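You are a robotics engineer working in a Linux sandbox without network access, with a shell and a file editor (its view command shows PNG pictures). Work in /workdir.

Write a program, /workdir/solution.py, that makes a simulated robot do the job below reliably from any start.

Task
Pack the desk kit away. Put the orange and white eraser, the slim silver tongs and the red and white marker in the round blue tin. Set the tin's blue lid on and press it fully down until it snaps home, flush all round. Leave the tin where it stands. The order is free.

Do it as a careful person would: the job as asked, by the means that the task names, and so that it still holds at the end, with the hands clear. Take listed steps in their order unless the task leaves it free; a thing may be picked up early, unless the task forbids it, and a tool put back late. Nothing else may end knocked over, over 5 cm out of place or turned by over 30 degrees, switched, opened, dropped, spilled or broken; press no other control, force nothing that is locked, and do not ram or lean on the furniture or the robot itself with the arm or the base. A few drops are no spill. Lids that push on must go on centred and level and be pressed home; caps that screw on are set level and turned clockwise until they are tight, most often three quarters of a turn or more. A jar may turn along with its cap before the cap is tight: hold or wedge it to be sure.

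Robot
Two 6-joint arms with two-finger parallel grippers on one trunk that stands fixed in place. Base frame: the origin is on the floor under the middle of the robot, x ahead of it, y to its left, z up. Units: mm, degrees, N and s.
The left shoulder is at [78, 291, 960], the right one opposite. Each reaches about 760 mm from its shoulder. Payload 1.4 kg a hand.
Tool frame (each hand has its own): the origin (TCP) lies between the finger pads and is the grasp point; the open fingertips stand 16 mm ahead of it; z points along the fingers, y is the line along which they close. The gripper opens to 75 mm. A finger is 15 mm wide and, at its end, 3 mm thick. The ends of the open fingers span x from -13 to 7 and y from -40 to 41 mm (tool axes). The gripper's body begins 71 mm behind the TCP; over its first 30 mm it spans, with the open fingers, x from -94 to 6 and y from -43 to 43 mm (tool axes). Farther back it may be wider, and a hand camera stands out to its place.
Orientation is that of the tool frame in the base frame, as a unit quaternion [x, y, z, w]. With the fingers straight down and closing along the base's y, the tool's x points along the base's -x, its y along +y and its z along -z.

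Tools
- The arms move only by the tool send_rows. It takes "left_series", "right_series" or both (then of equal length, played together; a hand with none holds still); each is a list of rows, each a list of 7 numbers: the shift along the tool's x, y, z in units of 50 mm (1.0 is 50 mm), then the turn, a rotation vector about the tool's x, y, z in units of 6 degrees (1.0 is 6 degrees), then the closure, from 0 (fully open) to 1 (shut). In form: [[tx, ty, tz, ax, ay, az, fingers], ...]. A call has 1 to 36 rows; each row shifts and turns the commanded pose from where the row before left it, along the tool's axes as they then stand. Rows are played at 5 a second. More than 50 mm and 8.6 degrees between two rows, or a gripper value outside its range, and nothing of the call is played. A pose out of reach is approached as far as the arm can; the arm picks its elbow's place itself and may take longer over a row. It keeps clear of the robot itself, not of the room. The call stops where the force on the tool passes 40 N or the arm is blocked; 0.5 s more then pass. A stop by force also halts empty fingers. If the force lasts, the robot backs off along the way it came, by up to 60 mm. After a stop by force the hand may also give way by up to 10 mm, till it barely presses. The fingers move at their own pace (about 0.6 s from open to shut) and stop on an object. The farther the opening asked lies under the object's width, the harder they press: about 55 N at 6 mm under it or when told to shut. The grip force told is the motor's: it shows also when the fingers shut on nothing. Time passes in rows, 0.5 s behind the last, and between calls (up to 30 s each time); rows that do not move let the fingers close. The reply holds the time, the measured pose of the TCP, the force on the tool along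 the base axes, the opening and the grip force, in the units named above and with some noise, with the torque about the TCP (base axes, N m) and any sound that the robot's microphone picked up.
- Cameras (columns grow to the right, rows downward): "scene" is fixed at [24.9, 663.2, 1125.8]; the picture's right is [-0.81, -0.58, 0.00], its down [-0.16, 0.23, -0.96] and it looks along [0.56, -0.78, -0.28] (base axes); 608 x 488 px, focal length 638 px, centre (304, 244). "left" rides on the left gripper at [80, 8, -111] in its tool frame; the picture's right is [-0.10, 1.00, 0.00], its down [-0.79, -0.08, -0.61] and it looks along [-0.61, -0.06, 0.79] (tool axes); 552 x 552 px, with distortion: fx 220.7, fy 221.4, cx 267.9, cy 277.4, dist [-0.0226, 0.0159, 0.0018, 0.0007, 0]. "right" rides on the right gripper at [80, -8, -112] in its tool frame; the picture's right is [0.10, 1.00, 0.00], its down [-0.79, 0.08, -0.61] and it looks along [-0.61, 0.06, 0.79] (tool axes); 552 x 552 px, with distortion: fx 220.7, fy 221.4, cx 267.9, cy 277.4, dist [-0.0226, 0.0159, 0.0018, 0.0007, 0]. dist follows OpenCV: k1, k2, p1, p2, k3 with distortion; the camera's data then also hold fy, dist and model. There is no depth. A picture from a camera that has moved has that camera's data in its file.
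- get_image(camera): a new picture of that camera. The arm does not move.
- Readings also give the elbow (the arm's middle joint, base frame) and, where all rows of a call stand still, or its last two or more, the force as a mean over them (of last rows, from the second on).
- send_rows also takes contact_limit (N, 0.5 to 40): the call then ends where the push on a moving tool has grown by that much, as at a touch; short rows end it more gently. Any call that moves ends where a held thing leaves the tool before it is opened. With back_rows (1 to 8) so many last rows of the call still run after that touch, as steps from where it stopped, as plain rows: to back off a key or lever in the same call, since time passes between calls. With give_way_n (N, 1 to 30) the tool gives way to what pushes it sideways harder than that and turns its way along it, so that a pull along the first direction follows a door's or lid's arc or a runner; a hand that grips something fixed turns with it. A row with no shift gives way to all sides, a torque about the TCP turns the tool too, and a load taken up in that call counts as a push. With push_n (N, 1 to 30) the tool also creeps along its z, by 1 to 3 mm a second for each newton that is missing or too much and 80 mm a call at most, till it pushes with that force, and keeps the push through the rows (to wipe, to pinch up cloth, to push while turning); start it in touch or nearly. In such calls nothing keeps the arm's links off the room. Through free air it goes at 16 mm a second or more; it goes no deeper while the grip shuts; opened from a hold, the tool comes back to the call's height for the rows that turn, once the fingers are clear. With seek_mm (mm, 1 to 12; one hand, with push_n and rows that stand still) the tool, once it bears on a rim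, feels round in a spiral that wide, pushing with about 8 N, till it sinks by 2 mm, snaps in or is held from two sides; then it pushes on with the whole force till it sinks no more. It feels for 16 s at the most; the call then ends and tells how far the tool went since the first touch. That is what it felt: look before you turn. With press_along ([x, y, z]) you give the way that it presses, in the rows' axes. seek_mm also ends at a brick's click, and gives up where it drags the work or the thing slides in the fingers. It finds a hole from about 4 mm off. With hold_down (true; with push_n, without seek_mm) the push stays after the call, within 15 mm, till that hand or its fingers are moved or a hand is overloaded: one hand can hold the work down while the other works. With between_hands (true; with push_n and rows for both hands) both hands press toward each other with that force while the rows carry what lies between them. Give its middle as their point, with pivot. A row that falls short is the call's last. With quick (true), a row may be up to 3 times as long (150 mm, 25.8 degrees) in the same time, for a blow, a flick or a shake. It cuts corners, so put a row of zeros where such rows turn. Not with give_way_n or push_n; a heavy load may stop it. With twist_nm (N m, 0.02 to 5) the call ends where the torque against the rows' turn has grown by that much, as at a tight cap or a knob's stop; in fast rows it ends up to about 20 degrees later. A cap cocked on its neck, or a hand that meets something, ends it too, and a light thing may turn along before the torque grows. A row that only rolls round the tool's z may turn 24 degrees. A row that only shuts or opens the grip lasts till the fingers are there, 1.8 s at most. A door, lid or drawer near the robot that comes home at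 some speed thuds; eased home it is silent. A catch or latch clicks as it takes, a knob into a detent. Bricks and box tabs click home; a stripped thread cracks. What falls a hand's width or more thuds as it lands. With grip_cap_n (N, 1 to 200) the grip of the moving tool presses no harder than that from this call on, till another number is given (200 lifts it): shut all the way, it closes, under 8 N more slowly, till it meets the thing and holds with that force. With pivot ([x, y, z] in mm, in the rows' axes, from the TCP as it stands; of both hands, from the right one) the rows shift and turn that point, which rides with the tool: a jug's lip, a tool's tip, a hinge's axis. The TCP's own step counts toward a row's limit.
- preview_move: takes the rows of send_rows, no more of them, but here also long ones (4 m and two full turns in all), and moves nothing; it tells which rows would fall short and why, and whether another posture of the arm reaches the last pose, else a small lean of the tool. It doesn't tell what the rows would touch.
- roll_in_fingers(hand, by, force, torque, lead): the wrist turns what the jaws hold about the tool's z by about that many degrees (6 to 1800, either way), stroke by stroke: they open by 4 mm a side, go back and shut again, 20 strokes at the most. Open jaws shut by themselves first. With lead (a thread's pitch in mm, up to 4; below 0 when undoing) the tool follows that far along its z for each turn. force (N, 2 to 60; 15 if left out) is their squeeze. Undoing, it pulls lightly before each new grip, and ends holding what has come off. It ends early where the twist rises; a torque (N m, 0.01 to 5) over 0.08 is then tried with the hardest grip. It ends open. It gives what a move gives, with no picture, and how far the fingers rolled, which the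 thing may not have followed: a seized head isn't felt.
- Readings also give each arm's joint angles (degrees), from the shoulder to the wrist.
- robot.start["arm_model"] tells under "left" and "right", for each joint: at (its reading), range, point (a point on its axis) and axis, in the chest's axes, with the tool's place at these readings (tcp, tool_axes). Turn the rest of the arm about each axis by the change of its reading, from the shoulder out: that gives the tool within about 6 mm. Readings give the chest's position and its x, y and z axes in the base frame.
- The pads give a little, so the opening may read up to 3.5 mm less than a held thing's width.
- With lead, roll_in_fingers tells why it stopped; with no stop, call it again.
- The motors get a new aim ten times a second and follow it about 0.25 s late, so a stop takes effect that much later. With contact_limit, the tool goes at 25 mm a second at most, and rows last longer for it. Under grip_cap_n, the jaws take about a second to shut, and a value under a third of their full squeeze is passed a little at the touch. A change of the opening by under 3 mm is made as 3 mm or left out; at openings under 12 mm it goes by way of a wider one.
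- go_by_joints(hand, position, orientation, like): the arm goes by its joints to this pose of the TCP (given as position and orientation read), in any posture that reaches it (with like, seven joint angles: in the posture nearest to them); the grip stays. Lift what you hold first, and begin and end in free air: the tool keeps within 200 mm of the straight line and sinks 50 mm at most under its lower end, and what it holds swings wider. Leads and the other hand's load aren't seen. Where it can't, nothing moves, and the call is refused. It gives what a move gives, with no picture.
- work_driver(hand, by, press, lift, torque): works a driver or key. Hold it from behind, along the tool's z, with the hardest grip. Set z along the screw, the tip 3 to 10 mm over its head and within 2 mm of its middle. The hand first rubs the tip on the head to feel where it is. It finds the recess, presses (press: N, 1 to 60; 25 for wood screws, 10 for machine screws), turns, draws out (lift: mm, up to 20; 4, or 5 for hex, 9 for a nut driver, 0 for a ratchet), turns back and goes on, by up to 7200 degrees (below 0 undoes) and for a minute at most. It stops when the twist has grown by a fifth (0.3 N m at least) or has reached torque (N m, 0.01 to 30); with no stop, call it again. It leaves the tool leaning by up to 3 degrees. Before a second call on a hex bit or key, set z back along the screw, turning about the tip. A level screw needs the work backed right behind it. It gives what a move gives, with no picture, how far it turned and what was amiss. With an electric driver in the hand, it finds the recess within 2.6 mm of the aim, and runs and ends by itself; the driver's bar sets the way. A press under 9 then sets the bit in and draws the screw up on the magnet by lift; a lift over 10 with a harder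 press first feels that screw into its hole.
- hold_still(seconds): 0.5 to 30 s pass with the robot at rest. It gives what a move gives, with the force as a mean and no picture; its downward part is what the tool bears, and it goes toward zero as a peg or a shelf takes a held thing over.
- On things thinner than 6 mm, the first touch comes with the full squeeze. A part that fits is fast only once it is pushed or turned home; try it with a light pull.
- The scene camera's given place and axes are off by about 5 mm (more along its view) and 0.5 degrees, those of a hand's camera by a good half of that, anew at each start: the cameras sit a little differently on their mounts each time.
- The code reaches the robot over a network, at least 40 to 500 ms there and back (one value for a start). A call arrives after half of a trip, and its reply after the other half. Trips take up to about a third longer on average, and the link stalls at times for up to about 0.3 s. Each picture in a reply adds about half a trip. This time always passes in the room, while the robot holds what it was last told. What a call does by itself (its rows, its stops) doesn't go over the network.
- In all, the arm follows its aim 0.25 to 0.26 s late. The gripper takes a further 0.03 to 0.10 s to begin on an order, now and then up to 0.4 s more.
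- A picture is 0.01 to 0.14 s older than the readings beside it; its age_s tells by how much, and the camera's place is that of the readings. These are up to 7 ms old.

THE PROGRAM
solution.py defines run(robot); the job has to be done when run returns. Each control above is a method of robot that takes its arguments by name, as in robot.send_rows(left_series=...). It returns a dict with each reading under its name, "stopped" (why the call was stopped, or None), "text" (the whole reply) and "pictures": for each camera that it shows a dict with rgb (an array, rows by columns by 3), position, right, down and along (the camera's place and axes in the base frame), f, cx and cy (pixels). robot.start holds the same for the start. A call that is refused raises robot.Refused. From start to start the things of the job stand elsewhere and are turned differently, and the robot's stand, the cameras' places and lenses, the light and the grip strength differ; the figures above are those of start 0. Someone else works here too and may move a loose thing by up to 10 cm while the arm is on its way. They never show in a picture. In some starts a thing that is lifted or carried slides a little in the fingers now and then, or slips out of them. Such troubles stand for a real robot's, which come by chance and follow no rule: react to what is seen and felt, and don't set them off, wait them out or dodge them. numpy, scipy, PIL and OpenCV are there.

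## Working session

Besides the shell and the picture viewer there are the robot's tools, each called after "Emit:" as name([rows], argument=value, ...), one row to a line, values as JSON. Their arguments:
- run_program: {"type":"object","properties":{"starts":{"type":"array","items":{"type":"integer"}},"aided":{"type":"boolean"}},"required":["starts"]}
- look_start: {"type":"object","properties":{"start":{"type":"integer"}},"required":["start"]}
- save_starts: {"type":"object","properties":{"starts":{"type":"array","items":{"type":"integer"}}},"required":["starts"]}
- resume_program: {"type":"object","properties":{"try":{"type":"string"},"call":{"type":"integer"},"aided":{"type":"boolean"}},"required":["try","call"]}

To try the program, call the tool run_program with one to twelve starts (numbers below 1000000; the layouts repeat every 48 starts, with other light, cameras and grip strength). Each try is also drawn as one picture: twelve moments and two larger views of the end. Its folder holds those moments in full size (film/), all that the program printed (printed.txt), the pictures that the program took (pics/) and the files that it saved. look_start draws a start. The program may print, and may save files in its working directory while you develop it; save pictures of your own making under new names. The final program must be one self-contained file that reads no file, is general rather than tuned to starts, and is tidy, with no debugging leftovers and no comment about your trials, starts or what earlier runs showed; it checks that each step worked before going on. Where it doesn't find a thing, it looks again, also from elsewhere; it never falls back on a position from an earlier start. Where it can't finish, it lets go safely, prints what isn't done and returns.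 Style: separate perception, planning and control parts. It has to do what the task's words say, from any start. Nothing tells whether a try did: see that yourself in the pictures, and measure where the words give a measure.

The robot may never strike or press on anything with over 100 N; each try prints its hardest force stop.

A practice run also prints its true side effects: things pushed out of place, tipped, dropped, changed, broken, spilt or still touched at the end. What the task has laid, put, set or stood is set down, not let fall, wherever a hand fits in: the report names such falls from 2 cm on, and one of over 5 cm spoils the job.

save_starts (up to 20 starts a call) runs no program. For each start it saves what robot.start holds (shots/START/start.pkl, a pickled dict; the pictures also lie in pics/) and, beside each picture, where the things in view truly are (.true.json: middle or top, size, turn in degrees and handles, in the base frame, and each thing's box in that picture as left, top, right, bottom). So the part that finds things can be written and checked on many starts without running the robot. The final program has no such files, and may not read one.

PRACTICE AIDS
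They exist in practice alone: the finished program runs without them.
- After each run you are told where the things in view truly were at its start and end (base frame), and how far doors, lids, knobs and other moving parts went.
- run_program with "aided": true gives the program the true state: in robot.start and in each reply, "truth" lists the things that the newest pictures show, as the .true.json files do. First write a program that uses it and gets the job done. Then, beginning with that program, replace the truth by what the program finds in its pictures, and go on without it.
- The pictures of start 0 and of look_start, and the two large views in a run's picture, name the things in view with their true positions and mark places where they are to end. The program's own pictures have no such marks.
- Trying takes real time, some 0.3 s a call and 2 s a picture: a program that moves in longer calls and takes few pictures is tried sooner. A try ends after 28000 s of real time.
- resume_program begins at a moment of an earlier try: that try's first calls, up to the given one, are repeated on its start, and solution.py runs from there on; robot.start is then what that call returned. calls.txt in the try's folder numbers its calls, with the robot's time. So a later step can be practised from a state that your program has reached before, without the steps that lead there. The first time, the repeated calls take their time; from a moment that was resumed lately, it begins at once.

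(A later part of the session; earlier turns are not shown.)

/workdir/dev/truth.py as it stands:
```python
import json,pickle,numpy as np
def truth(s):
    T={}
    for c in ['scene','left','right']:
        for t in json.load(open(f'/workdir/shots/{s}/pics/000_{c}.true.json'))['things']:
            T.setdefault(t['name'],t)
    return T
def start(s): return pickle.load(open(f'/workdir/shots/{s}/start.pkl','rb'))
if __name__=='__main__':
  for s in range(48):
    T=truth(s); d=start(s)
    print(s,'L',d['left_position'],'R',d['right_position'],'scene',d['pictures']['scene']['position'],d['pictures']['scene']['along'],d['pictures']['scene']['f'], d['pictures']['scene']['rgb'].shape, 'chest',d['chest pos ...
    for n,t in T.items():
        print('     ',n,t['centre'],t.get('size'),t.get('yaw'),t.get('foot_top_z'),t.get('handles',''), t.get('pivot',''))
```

View /workdir/dev/z.png

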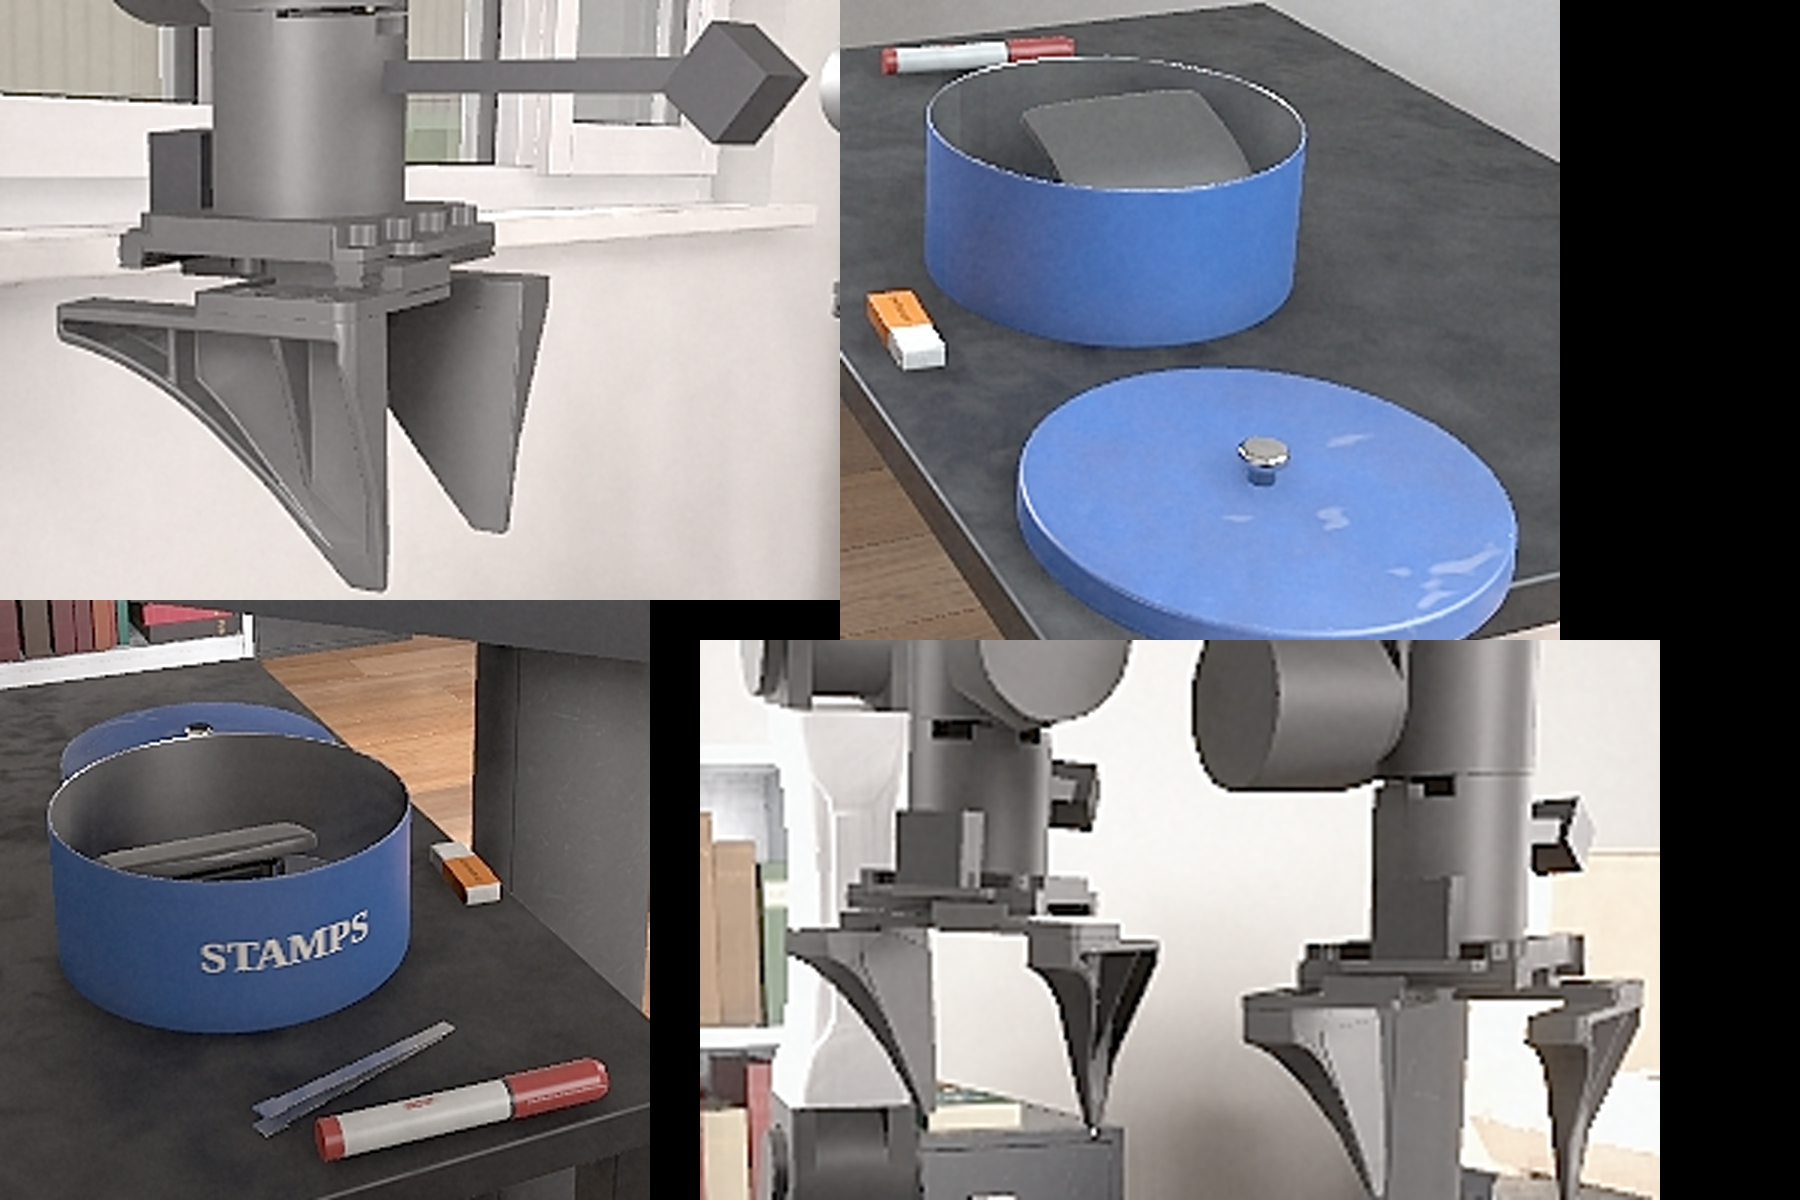

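```bash
cd /workdir; cat > dev/kin.py <<'E'
import numpy as np
from scipy.spatial.transform import Rotation as Rot

def rot(axis, deg):
    return Rot.from_rotvec(np.radians(deg) * np.asarray(axis, float)).as_matrix()

class Kin:
    J = [0, 1, 3, 4, 5, 6]
    def __init__(self, start, side):
        m = start['arm_model'][side]
        C = np.array(start['chest axes']).T
        c = np.array(start['chest position'])
        self.at = np.array(m['at'])[self.J]
        self.rng = np.array(m['range'])[self.J]
        self.pt = np.array(m['point'])[self.J] @ C.T + c
        ax = np.array(m['axis'])[self.J] @ C.T
        self.ax = ax / np.linalg.norm(ax, axis=1)[:, None]
        self.p0 = C @ np.array(m['tcp']) + c
        self.R0 = Rot.from_matrix(C @ np.array(m['tool_axes']).T).as_matrix()
    def fk(self, q, full=False):
        R, t = np.eye(3), np.zeros(3)
        P, A = [], []
        for i in range(6):
            P.append(R @ self.pt[i] + t); A.append(R @ self.ax[i])
            Ri = rot(self.ax[i], q[i] - self.at[i])
            t = R @ (self.pt[i] - Ri @ self.pt[i]) + t
            R = R @ Ri
        if full: return R @ self.p0 + t, R @ self.R0, np.array(P), np.array(A)
        return R @ self.p0 + t, R @ self.R0
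    def ik(self, p, R, q0):
        q = np.array(q0, float)
        for _ in range(40):
            pp, RR, P, A = self.fk(q, True)
            e = np.r_[p - pp, 200 * Rot.from_matrix(R @ RR.T).as_rotvec()]
            if np.linalg.norm(e) < 0.2: break
            Jm = np.vstack([np.cross(A, pp - P).T, 200 * A.T])
            d = np.degrees(np.linalg.solve(Jm.T @ Jm + 25 * np.eye(6), Jm.T @ e))
            q = np.clip(q + d * min(1, 25 / np.abs(d).max()), self.rng[:, 0], self.rng[:, 1])
        return q, np.linalg.norm(e)

def tool_R(azim, tilt, spin):
    """fingers leaning by tilt toward azim; spin = yaw of -x tool relative"""
    R = np.diag([-1., 1, -1])
    R = rot([0, 0, 1], spin) @ R
    a = np.radians(azim)
    return rot([np.sin(a), -np.cos(a), 0], tilt) @ R
E
python3 - <<'E'
import sys; sys.path.insert(0,'/workdir/dev')
from truth import *; from kin import *
np.set_printoptions(precision=1,suppress=True,linewidth=150)
d=start(0)
for side in ['left','right']:
    k=Kin(d,side)
    p,R,P,A=k.fk([0,0,90,0,90,0],True)
    print(side,p,R,P,A,sep='\n')
    for s in [1,5,6,20]:
        e=start(s); q=np.array(e['arm_model'][side]['at'])[k.J]
        print(s,k.fk(q)[0],e[side+'_position'])
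k=Kin(d,'left')
for z in [741,830,900,1000]:
  for tilt in [0,10,20,30,40,50]:
    ok=[r for r in range(100,800,5) if k.ik(np.array([60+r,300,z]),tool_R(0,tilt,0),[0,30,90,60,90,0])[1]<1]
    print(z,tilt,ok[0] if ok else None,ok[-1] if ok else None)
E
```

```text
left
[ 565.3  299.7 1240. ]
[[ 0.  0.  1.]
 [-0.  1. -0.]
 [-1. -0.  0.]]
[[  60.1  299.9  919.1]
 [  80.1  299.8  960. ]
 [  80.1  299.8 1224. ]
 [ 325.1  299.7 1284. ]
 [ 399.   299.7 1323.5]
 [ 434.4  299.7 1284. ]]
[[ 0.  0. -1.]
 [ 0.  1.  0.]
 [ 0.  1.  0.]
 [ 0.  1.  0.]
 [-0.  0.  1.]
 [-1.  0. -0.]]
1 [ 268.    58.8 1001.9] [268.2, 58.9, 1001.9]
5 [ 309.8  351.3 1001.4] [309.7, 351.6, 1001.3]
6 [ 260.9   85.1 1001.6] [260.9, 85.4, 1001.6]
20 [ 302.1  141.3 1001.6] [301.9, 141.6, 1001.6]
right
[ 565.3 -300.3 1240. ]
[[-0.  0.  1.]
 [ 0.  1. -0.]
 [-1.  0. -0.]]
[[  59.9 -300.1  919.1]
 [  79.9 -300.1  960. ]
 [  79.9 -300.1 1224. ]
 [ 324.9 -300.2 1284. ]
 [ 398.9 -300.3 1323.6]
 [ 434.2 -300.3 1284. ]]
[[ 0.  0.  1.]
 [ 0.  1.  0.]
 [ 0.  1. -0.]
 [ 0.  1. -0.]
 [-0.  0. -1.]
 [ 1. -0.  0.]]
1 [ 280.2 -181.3 1001.3] [280.0, -181.2, 1001.5]
5 [ 397.5 -301.9  884.4] [397.6, -301.7, 884.5]
6 [ 248.5 -111.3 1023.8] [248.6, -111.0, 1023.9]
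20 [ 259.   -90.5 1001.9] [259.0, -90.2, 1001.9]
741 0 100 490
741 10 100 535
741 20 145 575
741 30 190 615
741 40 225 655
741 50 255 690
830 0 100 480
830 10 100 520
830 20 100 565
830 30 100 610
830 40 120 650
830 50 240 690
900 0 100 450
900 10 100 500
900 20 100 545
900 30 100 590
900 40 100 635
900 50 135 675
1000 0 100 355
1000 10 100 435
1000 20 100 490
1000 30 100 540
1000 40 100 590
1000 50 100 640
```

```bash
cd /workdir; cat > dev/base.py <<'E'
import numpy as np, pickle, json, time
from scipy.spatial.transform import Rotation as Rot
np.set_printoptions(precision=1, suppress=True, linewidth=160)
def rot(axis, deg):
    return Rot.from_rotvec(np.radians(deg) * np.asarray(axis, float)).as_matrix()
def tool_R(azim, tilt, spin):
    R = rot([0, 0, 1], azim + spin) @ np.diag([-1., 1, -1])
    a = np.radians(azim)
    return rot([np.sin(a), -np.cos(a), 0], tilt) @ R
def pose(r, side):
    return np.array(r[side + '_position'], float), Rot.from_quat(r[side + '_orientation']).as_matrix()
def rows_between(p0, R0, p1, R1, g, step=30., turn=6.):
    rv = Rot.from_matrix(R0.T @ R1).as_rotvec()
    n = int(max(1, np.ceil(np.linalg.norm(p1 - p0) / step), np.ceil(np.degrees(np.linalg.norm(rv)) / turn)))
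    rows, R = [], R0
    for i in range(n):
        rows.append([*(R.T @ (p1 - p0) / n / 50), *(np.degrees(rv) / n / 6), g])
        R = R @ Rot.from_rotvec(rv / n).as_matrix()
    return [[float(v) for v in r] for r in rows]
LOG = []
def log(tag, r):
    LOG.append((tag, {k: (dict(v) if k == 'pictures' else v) for k, v in dict(r).items()}))
def dump():
    pickle.dump(LOG, open('log.pkl', 'wb'))
BASE = {'left': np.array([60., 300]), 'right': np.array([60., -300])}
def azim(side, p):
    d = np.asarray(p)[:2] - BASE[side]
    return np.degrees(np.arctan2(d[1], d[0]))
E
cat dev/base.py > solution.py; cat >> solution.py <<'E'
def run(robot):
    r = robot.start
    side = 'right'
    cp, cR = pose(r, side)
    def rep(tag, r):
        p, R = pose(r, side)
        print(tag, 't', r['time'], 'cmd', cp, 'err', p - cp, 'rot', np.degrees(Rot.from_matrix(R @ cR.T).as_rotvec()), 'F', r[side + '_wrist_force'], 'q', r[side + '_joint angles'], r['stopped'], list(r['pictures']))
    for i in range(2):
        r = robot.send_rows(right_series=[[0, 0, 0, 0, 0, 0, 0]] * 2); rep('zero', r)
    print(r['text'])
    first = True
    for p, tilt, spin in [([450, -130, 930], 10, 0), ([560, -90, 900], 20, 0), ([560, -90, 900], 20, 45), ([590, -80, 900], 22, 90), ([590, -80, 860], 22, 90),([560, -90, 900], 20, 0), ([590, -80, 900], 22, -90), ([590, -80, 860], 22, -90), ([540,-90,870],15,-60)]:
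        p = np.array(p, float); R = tool_R(azim(side, p), tilt, spin)
        rows = rows_between(cp, cR, p, R, 0)
        if first: print(robot.preview_move(right_series=rows))
        r = robot.send_rows(right_series=rows); cp, cR = p, R; rep('move', r)
        if first: print(r['text'], r['truth'])
        r = robot.send_rows(right_series=[[0, 0, 0, 0, 0, 0, 0]] * 2); rep('zero', r)
        r = robot.get_image(camera=side); log('view', r)
        if first: print(r['text'], list(r))
        first = False
    dump()
E
```

```text
(no output)
```

Emit:
run_program(starts=[1], aided=true)

```text
start 1: the program ran to its end; ended at 34 s after 30 calls; force stops 0; side effects: none; picture: runs/005_start1/film.png
truly, at the start (base frame, mm): eraser middle [436.0, -134.0, 731.0], turned -95.0 degrees; stamp tin middle [570.0, -87.0, 767.0], turned 180.0 degrees; stamp tongs middle [433.0, 49.0, 726.0], turned -16.0 degrees; marker pen middle [628.0, 227.0, 734.0], turned -8.0 degrees; lid middle [520.0, -327.0, 742.0], turned 180.0 degrees; stamp tongs leg middle [430.0, 39.0, 731.0], turned to -0.0 degrees (shut 0.0, open 4.0); hole punch lever middle [590.0, -77.0, 787.0], turned to -0.0 degrees (shut 0.0, open 16.0); hole punch middle [590.0, -87.0, 748.0], turned 180.0 degrees
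truly, at the end (base frame, mm): eraser middle [436.0, -134.0, 731.0], turned -95.0 degrees; stamp tin middle [570.0, -87.0, 767.0], turned 180.0 degrees; stamp tongs middle [433.0, 49.0, 726.0], turned -16.0 degrees; marker pen middle [628.0, 227.0, 734.0], turned -8.0 degrees; lid middle [520.0, -327.0, 742.0], turned 180.0 degrees; hole punch lever middle [590.0, -77.0, 787.0], turned to -0.0 degrees (shut 0.0, open 16.0); hole punch middle [590.0, -87.0, 748.0], turned 180.0 degrees; stamp tongs leg middle [430.0, 39.0, 731.0], turned to -0.0 degrees (shut 0.0, open 4.0); rubber stamp middle [770.0, -287.0, 764.0], turned 180.0 degrees
truly, parts that move: stamp tongs leg turns from 0 (shut) to 4 (open) degrees: -0 at the start, -0 to -0 on the way, -0 at the end; hole punch lever turns from 0 (shut) to 16 (open) degrees: -0 at the start, -0 to -0 on the way, -0 at the end
.7  1.5] rot [-0.2 -0.2 -0.1] F [-5.2, -2.2, -1.7] q [23.8, 35.9, 0.0, 67.3, 66.6, 90.2, 0.3] None []
taken ['stopped', 'text', 'taken', 'truth', 'pictures']
move t 7.4 cmd [560. -90. 900.] err [ 2.8  3.7 11.8] rot [ 0.7 -2.   0.1] F [-9.6, -3.9, -2.5] q [23.1, 62.5, 0.0, 25.4, 70.0, 90.1, 0.1] None []
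zero t 8.5 cmd [560. -90. 900.] err [1.3 2.  6.7] rot [ 0.4 -1.1 -0. ] F [-9.7, -3.9, -0.1] q [22.9, 63.4, 0.0, 24.6, 70.9, 90.1, 0.1] None []
move t 11.0 cmd [560. -90. 900.] err [-0.1 -2.  -7. ] rot [-0.1  0.7 -0.3] F [12.1, 5.4, 1.1] q [26.0, 57.0, 0.0, 40.7, 63.0, 90.9, -41.6] None []
zero t 12.0 cmd [560. -90. 900.] err [-0.7 -2.2 -7.4] rot [-0.1  1.  -0.3] F [9.6, 4.9, 2.3] q [26.0, 57.1, 0.0, 40.8, 63.0, 90.9, -41.5] None []
move t 14.5 cmd [590. -80. 900.] err [-0.7 -1.4 -8.1] rot [-0.2  1.  -0.3] F [12.8, 5.8, 1.5] q [27.3, 55.0, 0.0, 47.7, 56.3, 91.7, -85.3] None []
zero t 15.6 cmd [590. -80. 900.] err [-0.8 -1.5 -8.4] rot [-0.3  0.9 -0.3] F [7.3, 4.0, 0.7] q [27.3, 55.0, 0.0, 47.7, 56.3, 91.7, -85.3] None []
move t 16.8 cmd [590. -80. 860.] err [ 0.8  0.1 -3.5] rot [ 0.1  0.4 -0.2] F [12.3, 6.2, 0.2] q [27.4, 55.4, 0.0, 55.3, 47.7, 91.7, -85.3] None []
zero t 17.9 cmd [590. -80. 860.] err [ 0.4 -0.8 -4.8] rot [ 0.   0.6 -0.2] F [5.8, 2.6, 0.5] q [27.3, 55.4, 0.0, 55.5, 47.7, 91.7, -85.3] None []
move t 21.8 cmd [560. -90. 900.] err [-1.8  1.3 -7.6] rot [-0.4  0.5  0.2] F [-6.1, -2.5, -1.9] q [23.1, 64.6, 0.0, 25.2, 70.9, 90.2, -0.1] None []
zero t 22.8 cmd [560. -90. 900.] err [-1.5  0.8 -7.2] rot [-0.4  0.5  0.2] F [-1.8, -1.0, -2.6] q [23.0, 64.6, 0.0, 25.2, 70.9, 90.2, -0.1] None []
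move t 26.9 cmd [590. -80. 900.] err [-1.7  1.1 -9.7] rot [-0.5  1.   0.6] F [13.9, 4.3, 1.8] q [17.8, 55.5, 0.0, 47.0, 56.8, 88.2, 85.0] None []
zero t 27.9 cmd [590. -80. 900.] err [-2.2  1.1 -9.2] rot [-0.5  1.2  0.6] F [7.4, 3.0, 1.6] q [17.8, 55.4, 0.0, 47.2, 56.8, 88.2, 85.0] None []
move t 29.2 cmd [590. -80. 860.] err [-2.3  0.7 -8. ] rot [-0.4  1.   0.4] F [2.1, 0.9, -1.2] q [17.8, 55.8, 0.0, 55.2, 48.3, 88.2, 85.1] None []
zero t 30.3 cmd [590. -80. 860.] err [-2.4  0.8 -7.9] rot [-0.4  1.   0.4] F [6.9, 2.2, 0.0] q [17.8, 55.8, 0.0, 55.2, 48.3, 88.2, 85.1] None []
move t 32.3 cmd [540. -90. 870.] err [ 0.1 -2.4 -7.4] rot [-0.1  1.  -0.2] F [-5.2, -1.2, -1.3] q [19.0, 54.7, 0.0, 51.7, 59.6, 88.7, 55.8] None []
zero t 33.4 cmd [540. -90. 870.] err [ 0.2 -2.3 -7. ] rot [-0.1  1.  -0.2] F [-1.3, -0.4, -1.6] q [19.0, 54.7, 0.0, 51.7, 59.6, 88.7, 55.8] None []
```

```bash
cd /workdir/runs/005_start1; ls . pics film; head -c 4500 printed.txt; head calls.txt; cat pics/*right.true.json | head -c 300
```

```text
.:
calls.txt
film
film.png
log.pkl
pics
printed.txt
solution.py

film:
00_0s.png
01_5s.png
02_5s.png
03_11s.png
04_17s.png
05_17s.png
06_23s.png
07_23s.png
08_28s.png
09_33s.png
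10_33s.png
11_34s.png

pics:
000_left.json
000_left.png
000_right.json
000_right.png
000_scene.json
000_scene.png
007_right.json
007_right.png
010_right.json
010_right.png
014_right.json
014_right.png
017_right.json
017_right.png
021_right.json
021_right.png
025_right.json
025_right.png
029_right.json
029_right.png
032_right.json
032_right.png
036_right.json
036_right.png
zero t 1.1 cmd [ 280.  -181.2 1001.5] err [0.2 0.  0. ] rot [0. 0. 0.] F [-0.4, -0.4, -0.5] q [23.9, 3.6, 0.0, 96.0, 80.0, 89.5, 24.0] None []
zero t 2.1 cmd [ 280.  -181.2 1001.5] err [0.2 0.  0. ] rot [0. 0. 0.] F [-0.4, 0.1, 0.1] q [23.9, 3.6, 0.0, 96.0, 80.0, 89.5, 24.0] None []
time: 2.1
left_position: [268.3, 59.0, 1001.9]
left_orientation: [0.002, 1.0, 0.0, 0.005]
left_wrist_force: [-0.3, -0.2, -0.3]
left_mean force: [0.0, -0.09, 0.0]
left_torque: [0.01, 0.03, 0.0]
left_opening: 74.9
left_finger_force: 0.1
left_joint angles: [43.9, 16.9, 0.0, 80.1, 82.6, 90.4, 43.7]
left_elbow: [129.9, 233.0, 1213.0]
right_position: [280.2, -181.2, 1001.5]
right_orientation: [0.001, 1.0, 0.005, 0.002]
right_wrist_force: [-0.4, 0.1, 0.1]
right_mean force: [0.06, -0.26, -0.02]
right_torque: [-0.01, -0.01, -0.01]
right_opening: 74.9
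right_finger_force: 0.0
right_joint angles: [23.9, 3.6, 0.0, 96.0, 80.0, 89.5, 24.0]
right_elbow: [93.0, -285.0, 1223.0]
right joints allow a turn about the tool's z of: [90.0, -150.0]
chest position: [-0.0, 0.1, 960.1]
chest axes: [[1.0, 0.0, 0.0], [0.0, 1.0, 0.0], [0.0, 0.0, 1.0]]
{'stopped': None, 'text': 'every row is in reach', 'every row is in reach': '', 'truth': [{'name': 'eraser', 'centre': [436.0, -134.0, 731.0], 'size': [62.0, 22.0, 12.0], 'yaw': -95.0, 'tilt': 0, 'foot_top_z': [725.0, 737.0]}, {'name': 'stamp tin', 'centre': [570.0, -87.0, 767.0], 'size': [196.0, 196.0, 85.0], 'yaw': 180.0, 'tilt': 0, 'foot_top_z': [725.0, 810.0]}, {'name': 'stamp tongs', 'centre': [433.0, 49.0, 726.0], 'size': [11.0, 120.0, 3.0], 'yaw': -16.0, 'tilt': 0, 'foot_top_z': [725.0, 728.0]}, {'name': 'marker pen', 'centre': [628.0, 227.0, 734.0], 'size': [135.0, 20.0, 18.0], 'yaw': -8.0, 'tilt': 0, 'foot_top_z': [725.0, 743.0]}, {'name': 'lid', 'centre': [520.0, -327.0, 742.0], 'size': [202.0, 202.0, 34.0], 'yaw': 180.0, 'tilt': 0, 'foot_top_z': [725.0, 759.0], 'handles': [[520.0, -327.0, 754.0]]}, {'name': 'stamp tongs leg', 'centre': [430.0, 39.0, 731.0], 'moves': 'turns', 'axis': [0.96, -0.28, 0.0], 'pivot': [447.0, 99.0, 726.0], 'now': -0.0, 'shut_open': [0.0, 4.0]}, {'name': 'hole punch lever', 'centre': [590.0, -77.0, 787.0], 'handles': [[590.0, -50.0, 801.0]], 'moves': 'turns', 'axis': [-1.0, 0.0, 0.0], 'pivot': [590.0, -116.0, 763.0], 'now': -0.0, 'shut_open': [0.0, 16.0]}, {'name': 'hole punch', 'centre': [590.0, -87.0, 748.0], 'size': [115.0, 105.0, 38.0], 'yaw': 180.0, 'tilt': 0, 'foot_top_z': [729.0, 767.0]}], 'pictures': {}}
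move t 4.3 cmd [ 450. -130.  930.] err [-0.4  1.6  1.3] rot [-0.2 -0.2 -0.1] F [-9.3, -3.7, -2.0] q [23.8, 35.9, 0.0, 67.4, 66.6, 90.2, 0.2] None []
time: 4.3
left_position: [268.2, 59.0, 1001.9]
left_orientation: [0.002, 1.0, 0.0, 0.005]
left_wrist_force: [-0.5, -0.6, 0.5]
left_torque: [0.01, 0.02, 0.01]
left_opening: 74.9
left_finger_force: 0.0
left_joint angles: [43.9, 16.9, 0.0, 80.1, 82.6, 90.4, 43.7]
left_elbow: [129.9, 233.0, 1213.0]
right_position: [449.6, -128.4, 931.3]
right_orientation: [-0.203, 0.975, 0.016, 0.087]
right_wrist_force: [-9.3, -3.7, -2.0]
right_torque: [0.01, -0.02, -0.02]
right_opening: 74.9
right_finger_force: 0.1
right_joint angles: [23.8, 35.9, 0.0, 67.4, 66.6, 90.2, 0.2]
right_elbow: [220.0, -228.9, 1174.1]
right joints allow a turn about the tool's z of: [120.0, -120.0]
chest position: [-0.0, 0.1, 960.1]
chest axes: [[1.0, 0.0, 0.0], [0.0, 1.0, 0.0], [0.0, 0.0, 1.0]] [{'name': 'eraser', 'centre': [436.0, -134.0, 731.0], 'size': [62.0, 22.0, 12.0], 'yaw': -95.0, 'tilt': 0, 'foot_top_z': [725.0, 737.0]}, {'name': 'stamp tin', 'centre': [570.0, -87.0, 767.0], 'size': [196.0, 196.0, 85.0], 'yaw': 180.0, 'tilt': 0, 'foot_top_z': [725.0, 810.0]}, {'name': 'stamp tongs', 'centre': [433.0, 49.0, 726.0], 'size': [11.0, 120.0, 3.0], 'yaw': -16.0, 'tilt': 0, 'foot_top_z': [725.0, 728.0]}, {'name': 'marker pen', 'centre': [628.0, 227.0, 734.0], 'size': [135.0, 20.0, 18.0], 'yaw': -8.0, 'tilt': 0, 'foot_top_z': [725.0, 743.0]}, {'name': 'lid', 'centre': [520.0, -327.0, 742.0], 'size': [202.0, 202.0, 34.0], 'yaw': 180.0, 'tilt': 0, 'foot_top_z': [725.0, 759.0], 'handles': [[520.0, -327.0, 754.0]]}, {'name': 'hole punch lever', 'centre': [590.0, -77.0, 787.0], 'handles': [[590.0, -50.0, 801.0]], 'moves': 'turns', 'axis': [-1.0, 0.0, 0.0], 'pivot': [590.0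, -116.0, 763.0], 'now': -0.0, 'shut_open': [0.0, 16.0]}, {'name': 'hole punch', 'centre': [590.0, -87.0, 748.0], 'size': [115.0, 105.0, 38.0], 'yaw': 180.0, 'tilt': 0, 'foot_top_z': [729.0, 767.0]}, {'name': 'st1 1.1 s send_rows
2 2.1 s send_rows
3 2.2 s preview_move
4 4.3 s send_rows
5 5.3 s send_rows
6 5.5 s get_image
7 7.4 s send_rows
8 8.5 s send_rows
9 8.6 s get_image
10 11.0 s send_rowscat: 'pics/*right.true.json': No such file or directory
```

View /workdir/runs/005_start1/film.png

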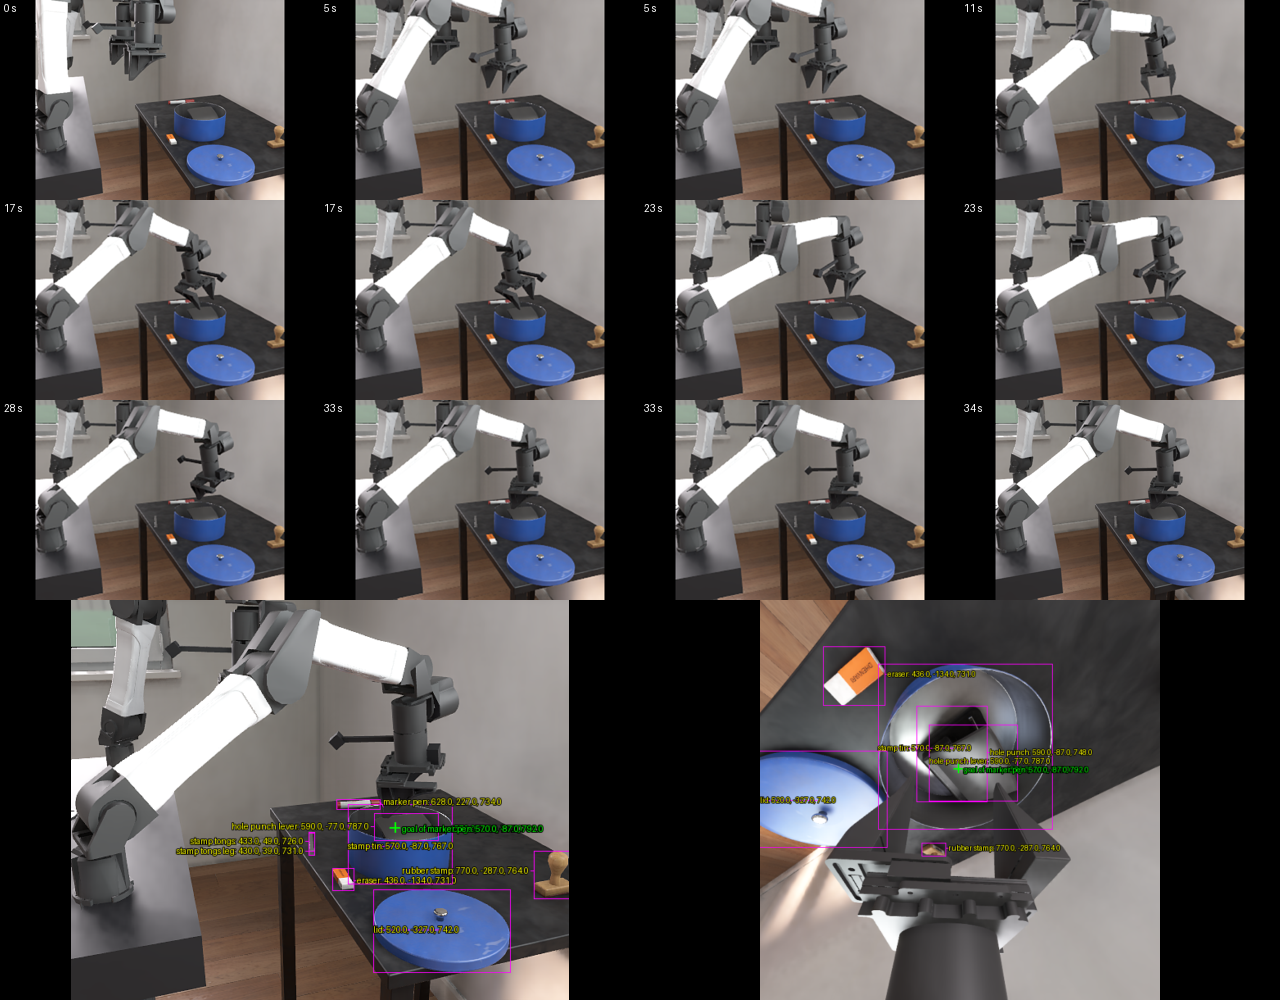

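```bash
cd /workdir; cat > dev/mont.py <<'E'
import sys,cv2,numpy as np
def mont(ims,out,cols=3,k=1.0,gamma=1.0,crop=None,labels=None):
    L=[]
    for i,a in enumerate(ims):
        if isinstance(a,str): 
            lab=a.split('/')[-1]; a=cv2.imread(a)
        else: lab=str(i); a=np.ascontiguousarray(a[...,::-1])
        if labels: lab=labels[i]
        if crop: a=a[crop[1]:crop[3],crop[0]:crop[2]]
        a=(255*(a/255.)**gamma).astype('uint8')
        a=cv2.resize(a,None,fx=k,fy=k,interpolation=cv2.INTER_CUBIC if k>1 else cv2.INTER_AREA)
        cv2.putText(a,lab,(4,14),0,0.45,(0,255,0),1); L.append(a)
    h=max(a.shape[0] for a in L); w=max(a.shape[1] for a in L)
    im=np.zeros((h*((len(L)+cols-1)//cols),w*cols,3),'uint8')
    for i,a in enumerate(L): im[h*(i//cols):h*(i//cols)+a.shape[0],w*(i%cols):w*(i%cols)+a.shape[1]]=a
    cv2.imwrite(out,im)
E
python3 -c "
import sys,glob; sys.path.insert(0,'dev')
from mont import *
f=sorted(glob.glob('runs/005_start1/pics/0*_right.png'))[1:]
mont([f[i] for i in (0,2,3,4,7,8)],'dev/z.png',3,1.6,0.75,(80,40,460,380))"
```

```text
(no output)
```

View /workdir/dev/z.png

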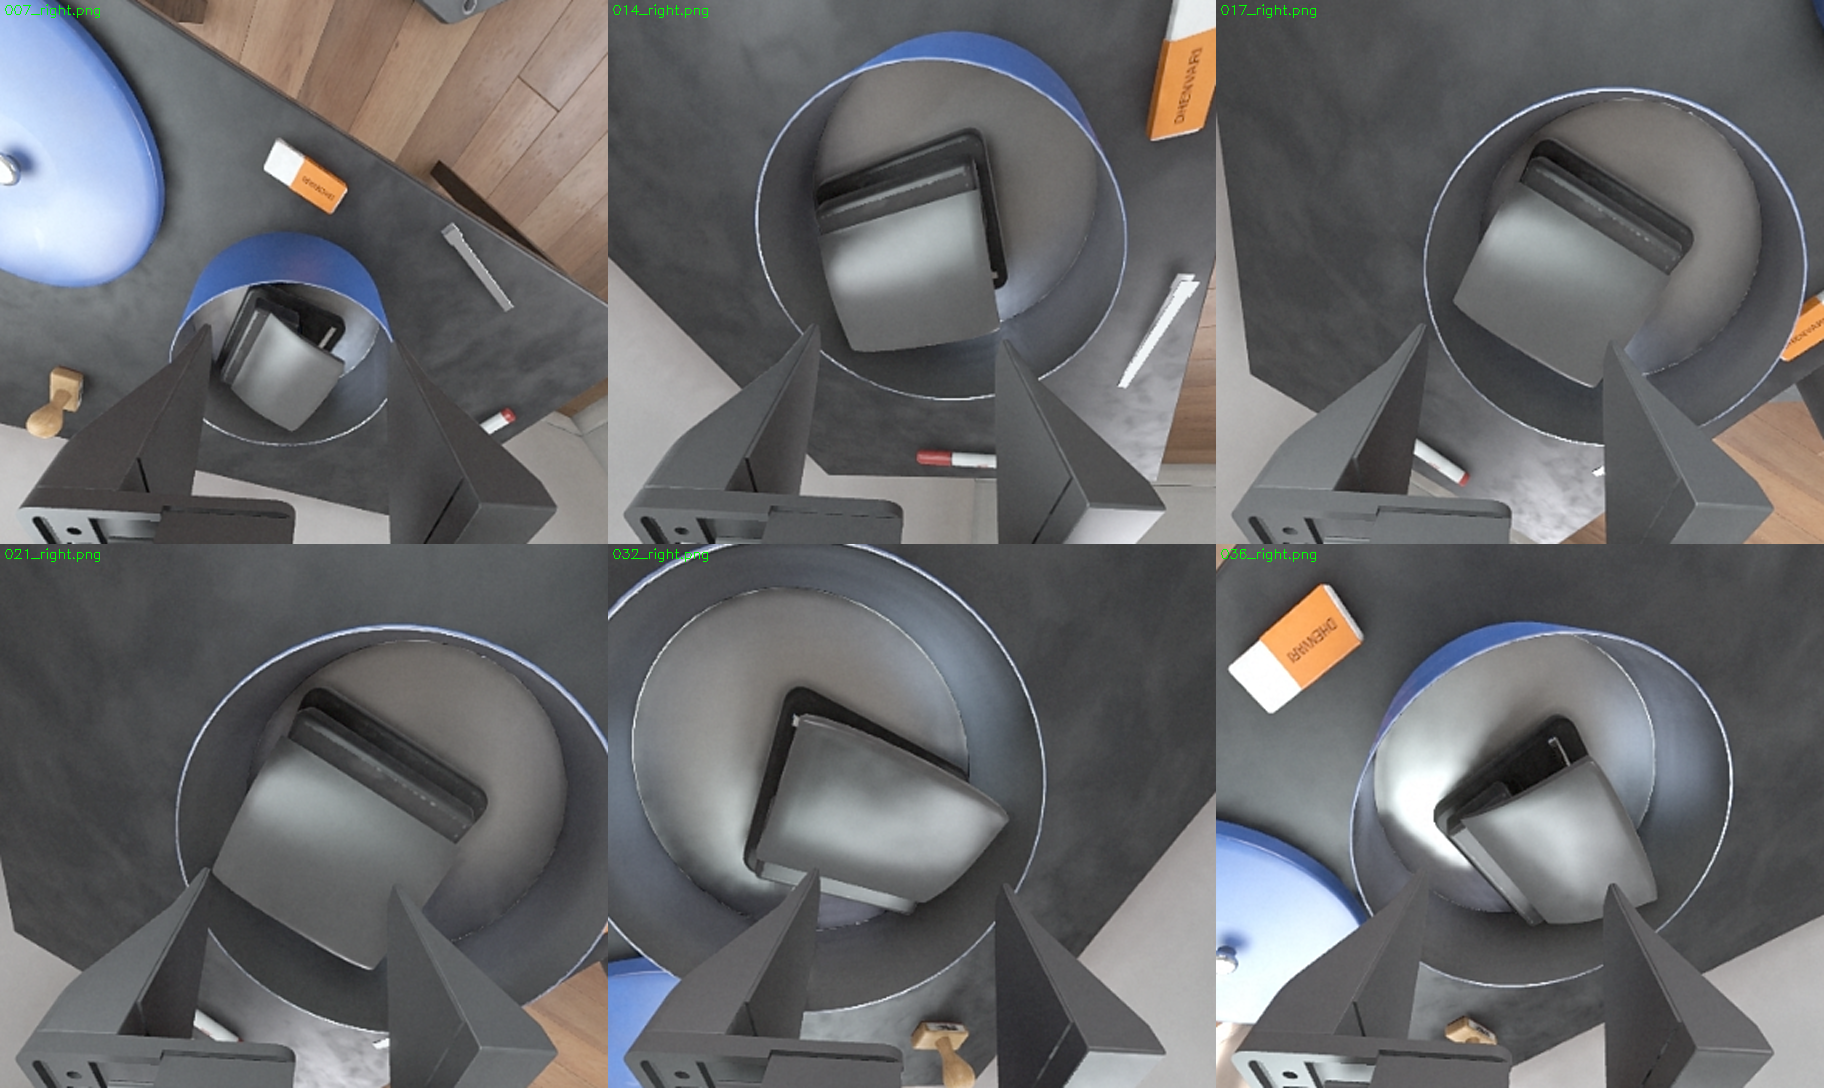

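```bash
cd /workdir; cat > dev/cam.py <<'E'
import numpy as np, cv2, pickle
from scipy.spatial.transform import Rotation as Rot
from scipy.optimize import least_squares
from scipy.ndimage import map_coordinates, gaussian_filter
np.set_printoptions(precision=1, suppress=True, linewidth=160)
class Cam:
    def __init__(s, pic):
        s.rgb = np.asarray(pic['rgb']); s.p = np.array(pic['position'], float)
        s.R = Rot.from_matrix(np.array([pic['right'], pic['down'], pic['along']]).T).as_matrix()
        s.K = np.array([[pic['f'], 0, pic['cx']], [0, pic.get('fy', pic['f']), pic['cy']], [0, 0, 1]])
        s.d = np.array(pic.get('dist', np.zeros(5)), float)
    def moved(s, x):
        import copy
        c = copy.copy(s); c.p = s.p + x[:3]; c.R = Rot.from_rotvec(np.radians(x[3:6])).as_matrix() @ s.R
        return c
    def proj(s, P):
        Q = (np.atleast_2d(P) - s.p) @ s.R
        x, y = Q[:, 0] / Q[:, 2], Q[:, 1] / Q[:, 2]; r2 = x * x + y * y
        k1, k2, p1, p2, k3 = s.d
        k = 1 + k1 * r2 + k2 * r2 ** 2 + k3 * r2 ** 3
        return np.c_[s.K[0, 0] * (x * k + 2 * p1 * x * y + p2 * (r2 + 2 * x * x)) + s.K[0, 2], s.K[1, 1] * (y * k + p1 * (r2 + 2 * y * y) + 2 * p2 * x * y) + s.K[1, 2]]
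    def rays(s, uv):
        n = cv2.undistortPoints(np.asarray(uv, float).reshape(-1, 1, 2), s.K, s.d).reshape(-1, 2)
        v = np.c_[n, np.ones(len(n))] @ s.R.T
        return v / np.linalg.norm(v, axis=1)[:, None]
    def onz(s, uv, z):
        v = s.rays(uv); return s.p + v * ((z - s.p[2]) / v[:, 2])[:, None]
def circle(c, r, z, n=180):
    a = np.linspace(0, 2 * np.pi, n, endpoint=False)
    return np.c_[c[0] + r * np.cos(a), c[1] + r * np.sin(a), np.full(n, z)]
def tri(cams, uvs):
    A = np.zeros((3, 3)); b = np.zeros(3)
    for c, uv in zip(cams, uvs):
        v = c.rays([uv])[0]; M = np.eye(3) - np.outer(v, v); A += M; b += M @ c.p
    P = np.linalg.solve(A, b)
    return P, [float(np.linalg.norm(c.proj(P)[0] - uv).round(1)) for c, uv in zip(cams, uvs)]
def draw(im, uv, col, k=1, closed=True, off=(0,0)):
    cv2.polylines(im, [np.round(((uv - off + .5) * k - .5) * 16).astype(np.int32)], closed, col, 1, cv2.LINE_AA, 4)
E
cat > dev/t1.py <<'E'
import sys; sys.path.insert(0,'/workdir/dev')
from cam import *; from mont import *
L=pickle.load(open('/workdir/runs/005_start1/log.pkl','rb'))
cams=[Cam(r['pictures']['right']) for t,r in L]
ims=[]
for c in cams:
    im=c.rgb.copy(); draw(im,c.proj(circle((570,-87),98,810)),(255,0,0)); draw(im,c.proj(circle((570,-87),97,729)),(255,255,0)); ims.append(im)
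mont(ims,'/workdir/dev/z.png',3,1,0.8)
print(L[0][1].keys(), L[0][1]['text'])
E
python3 dev/t1.py
```

```text
dict_keys(['stopped', 'text', 'taken', 'truth', 'pictures']) taken
```

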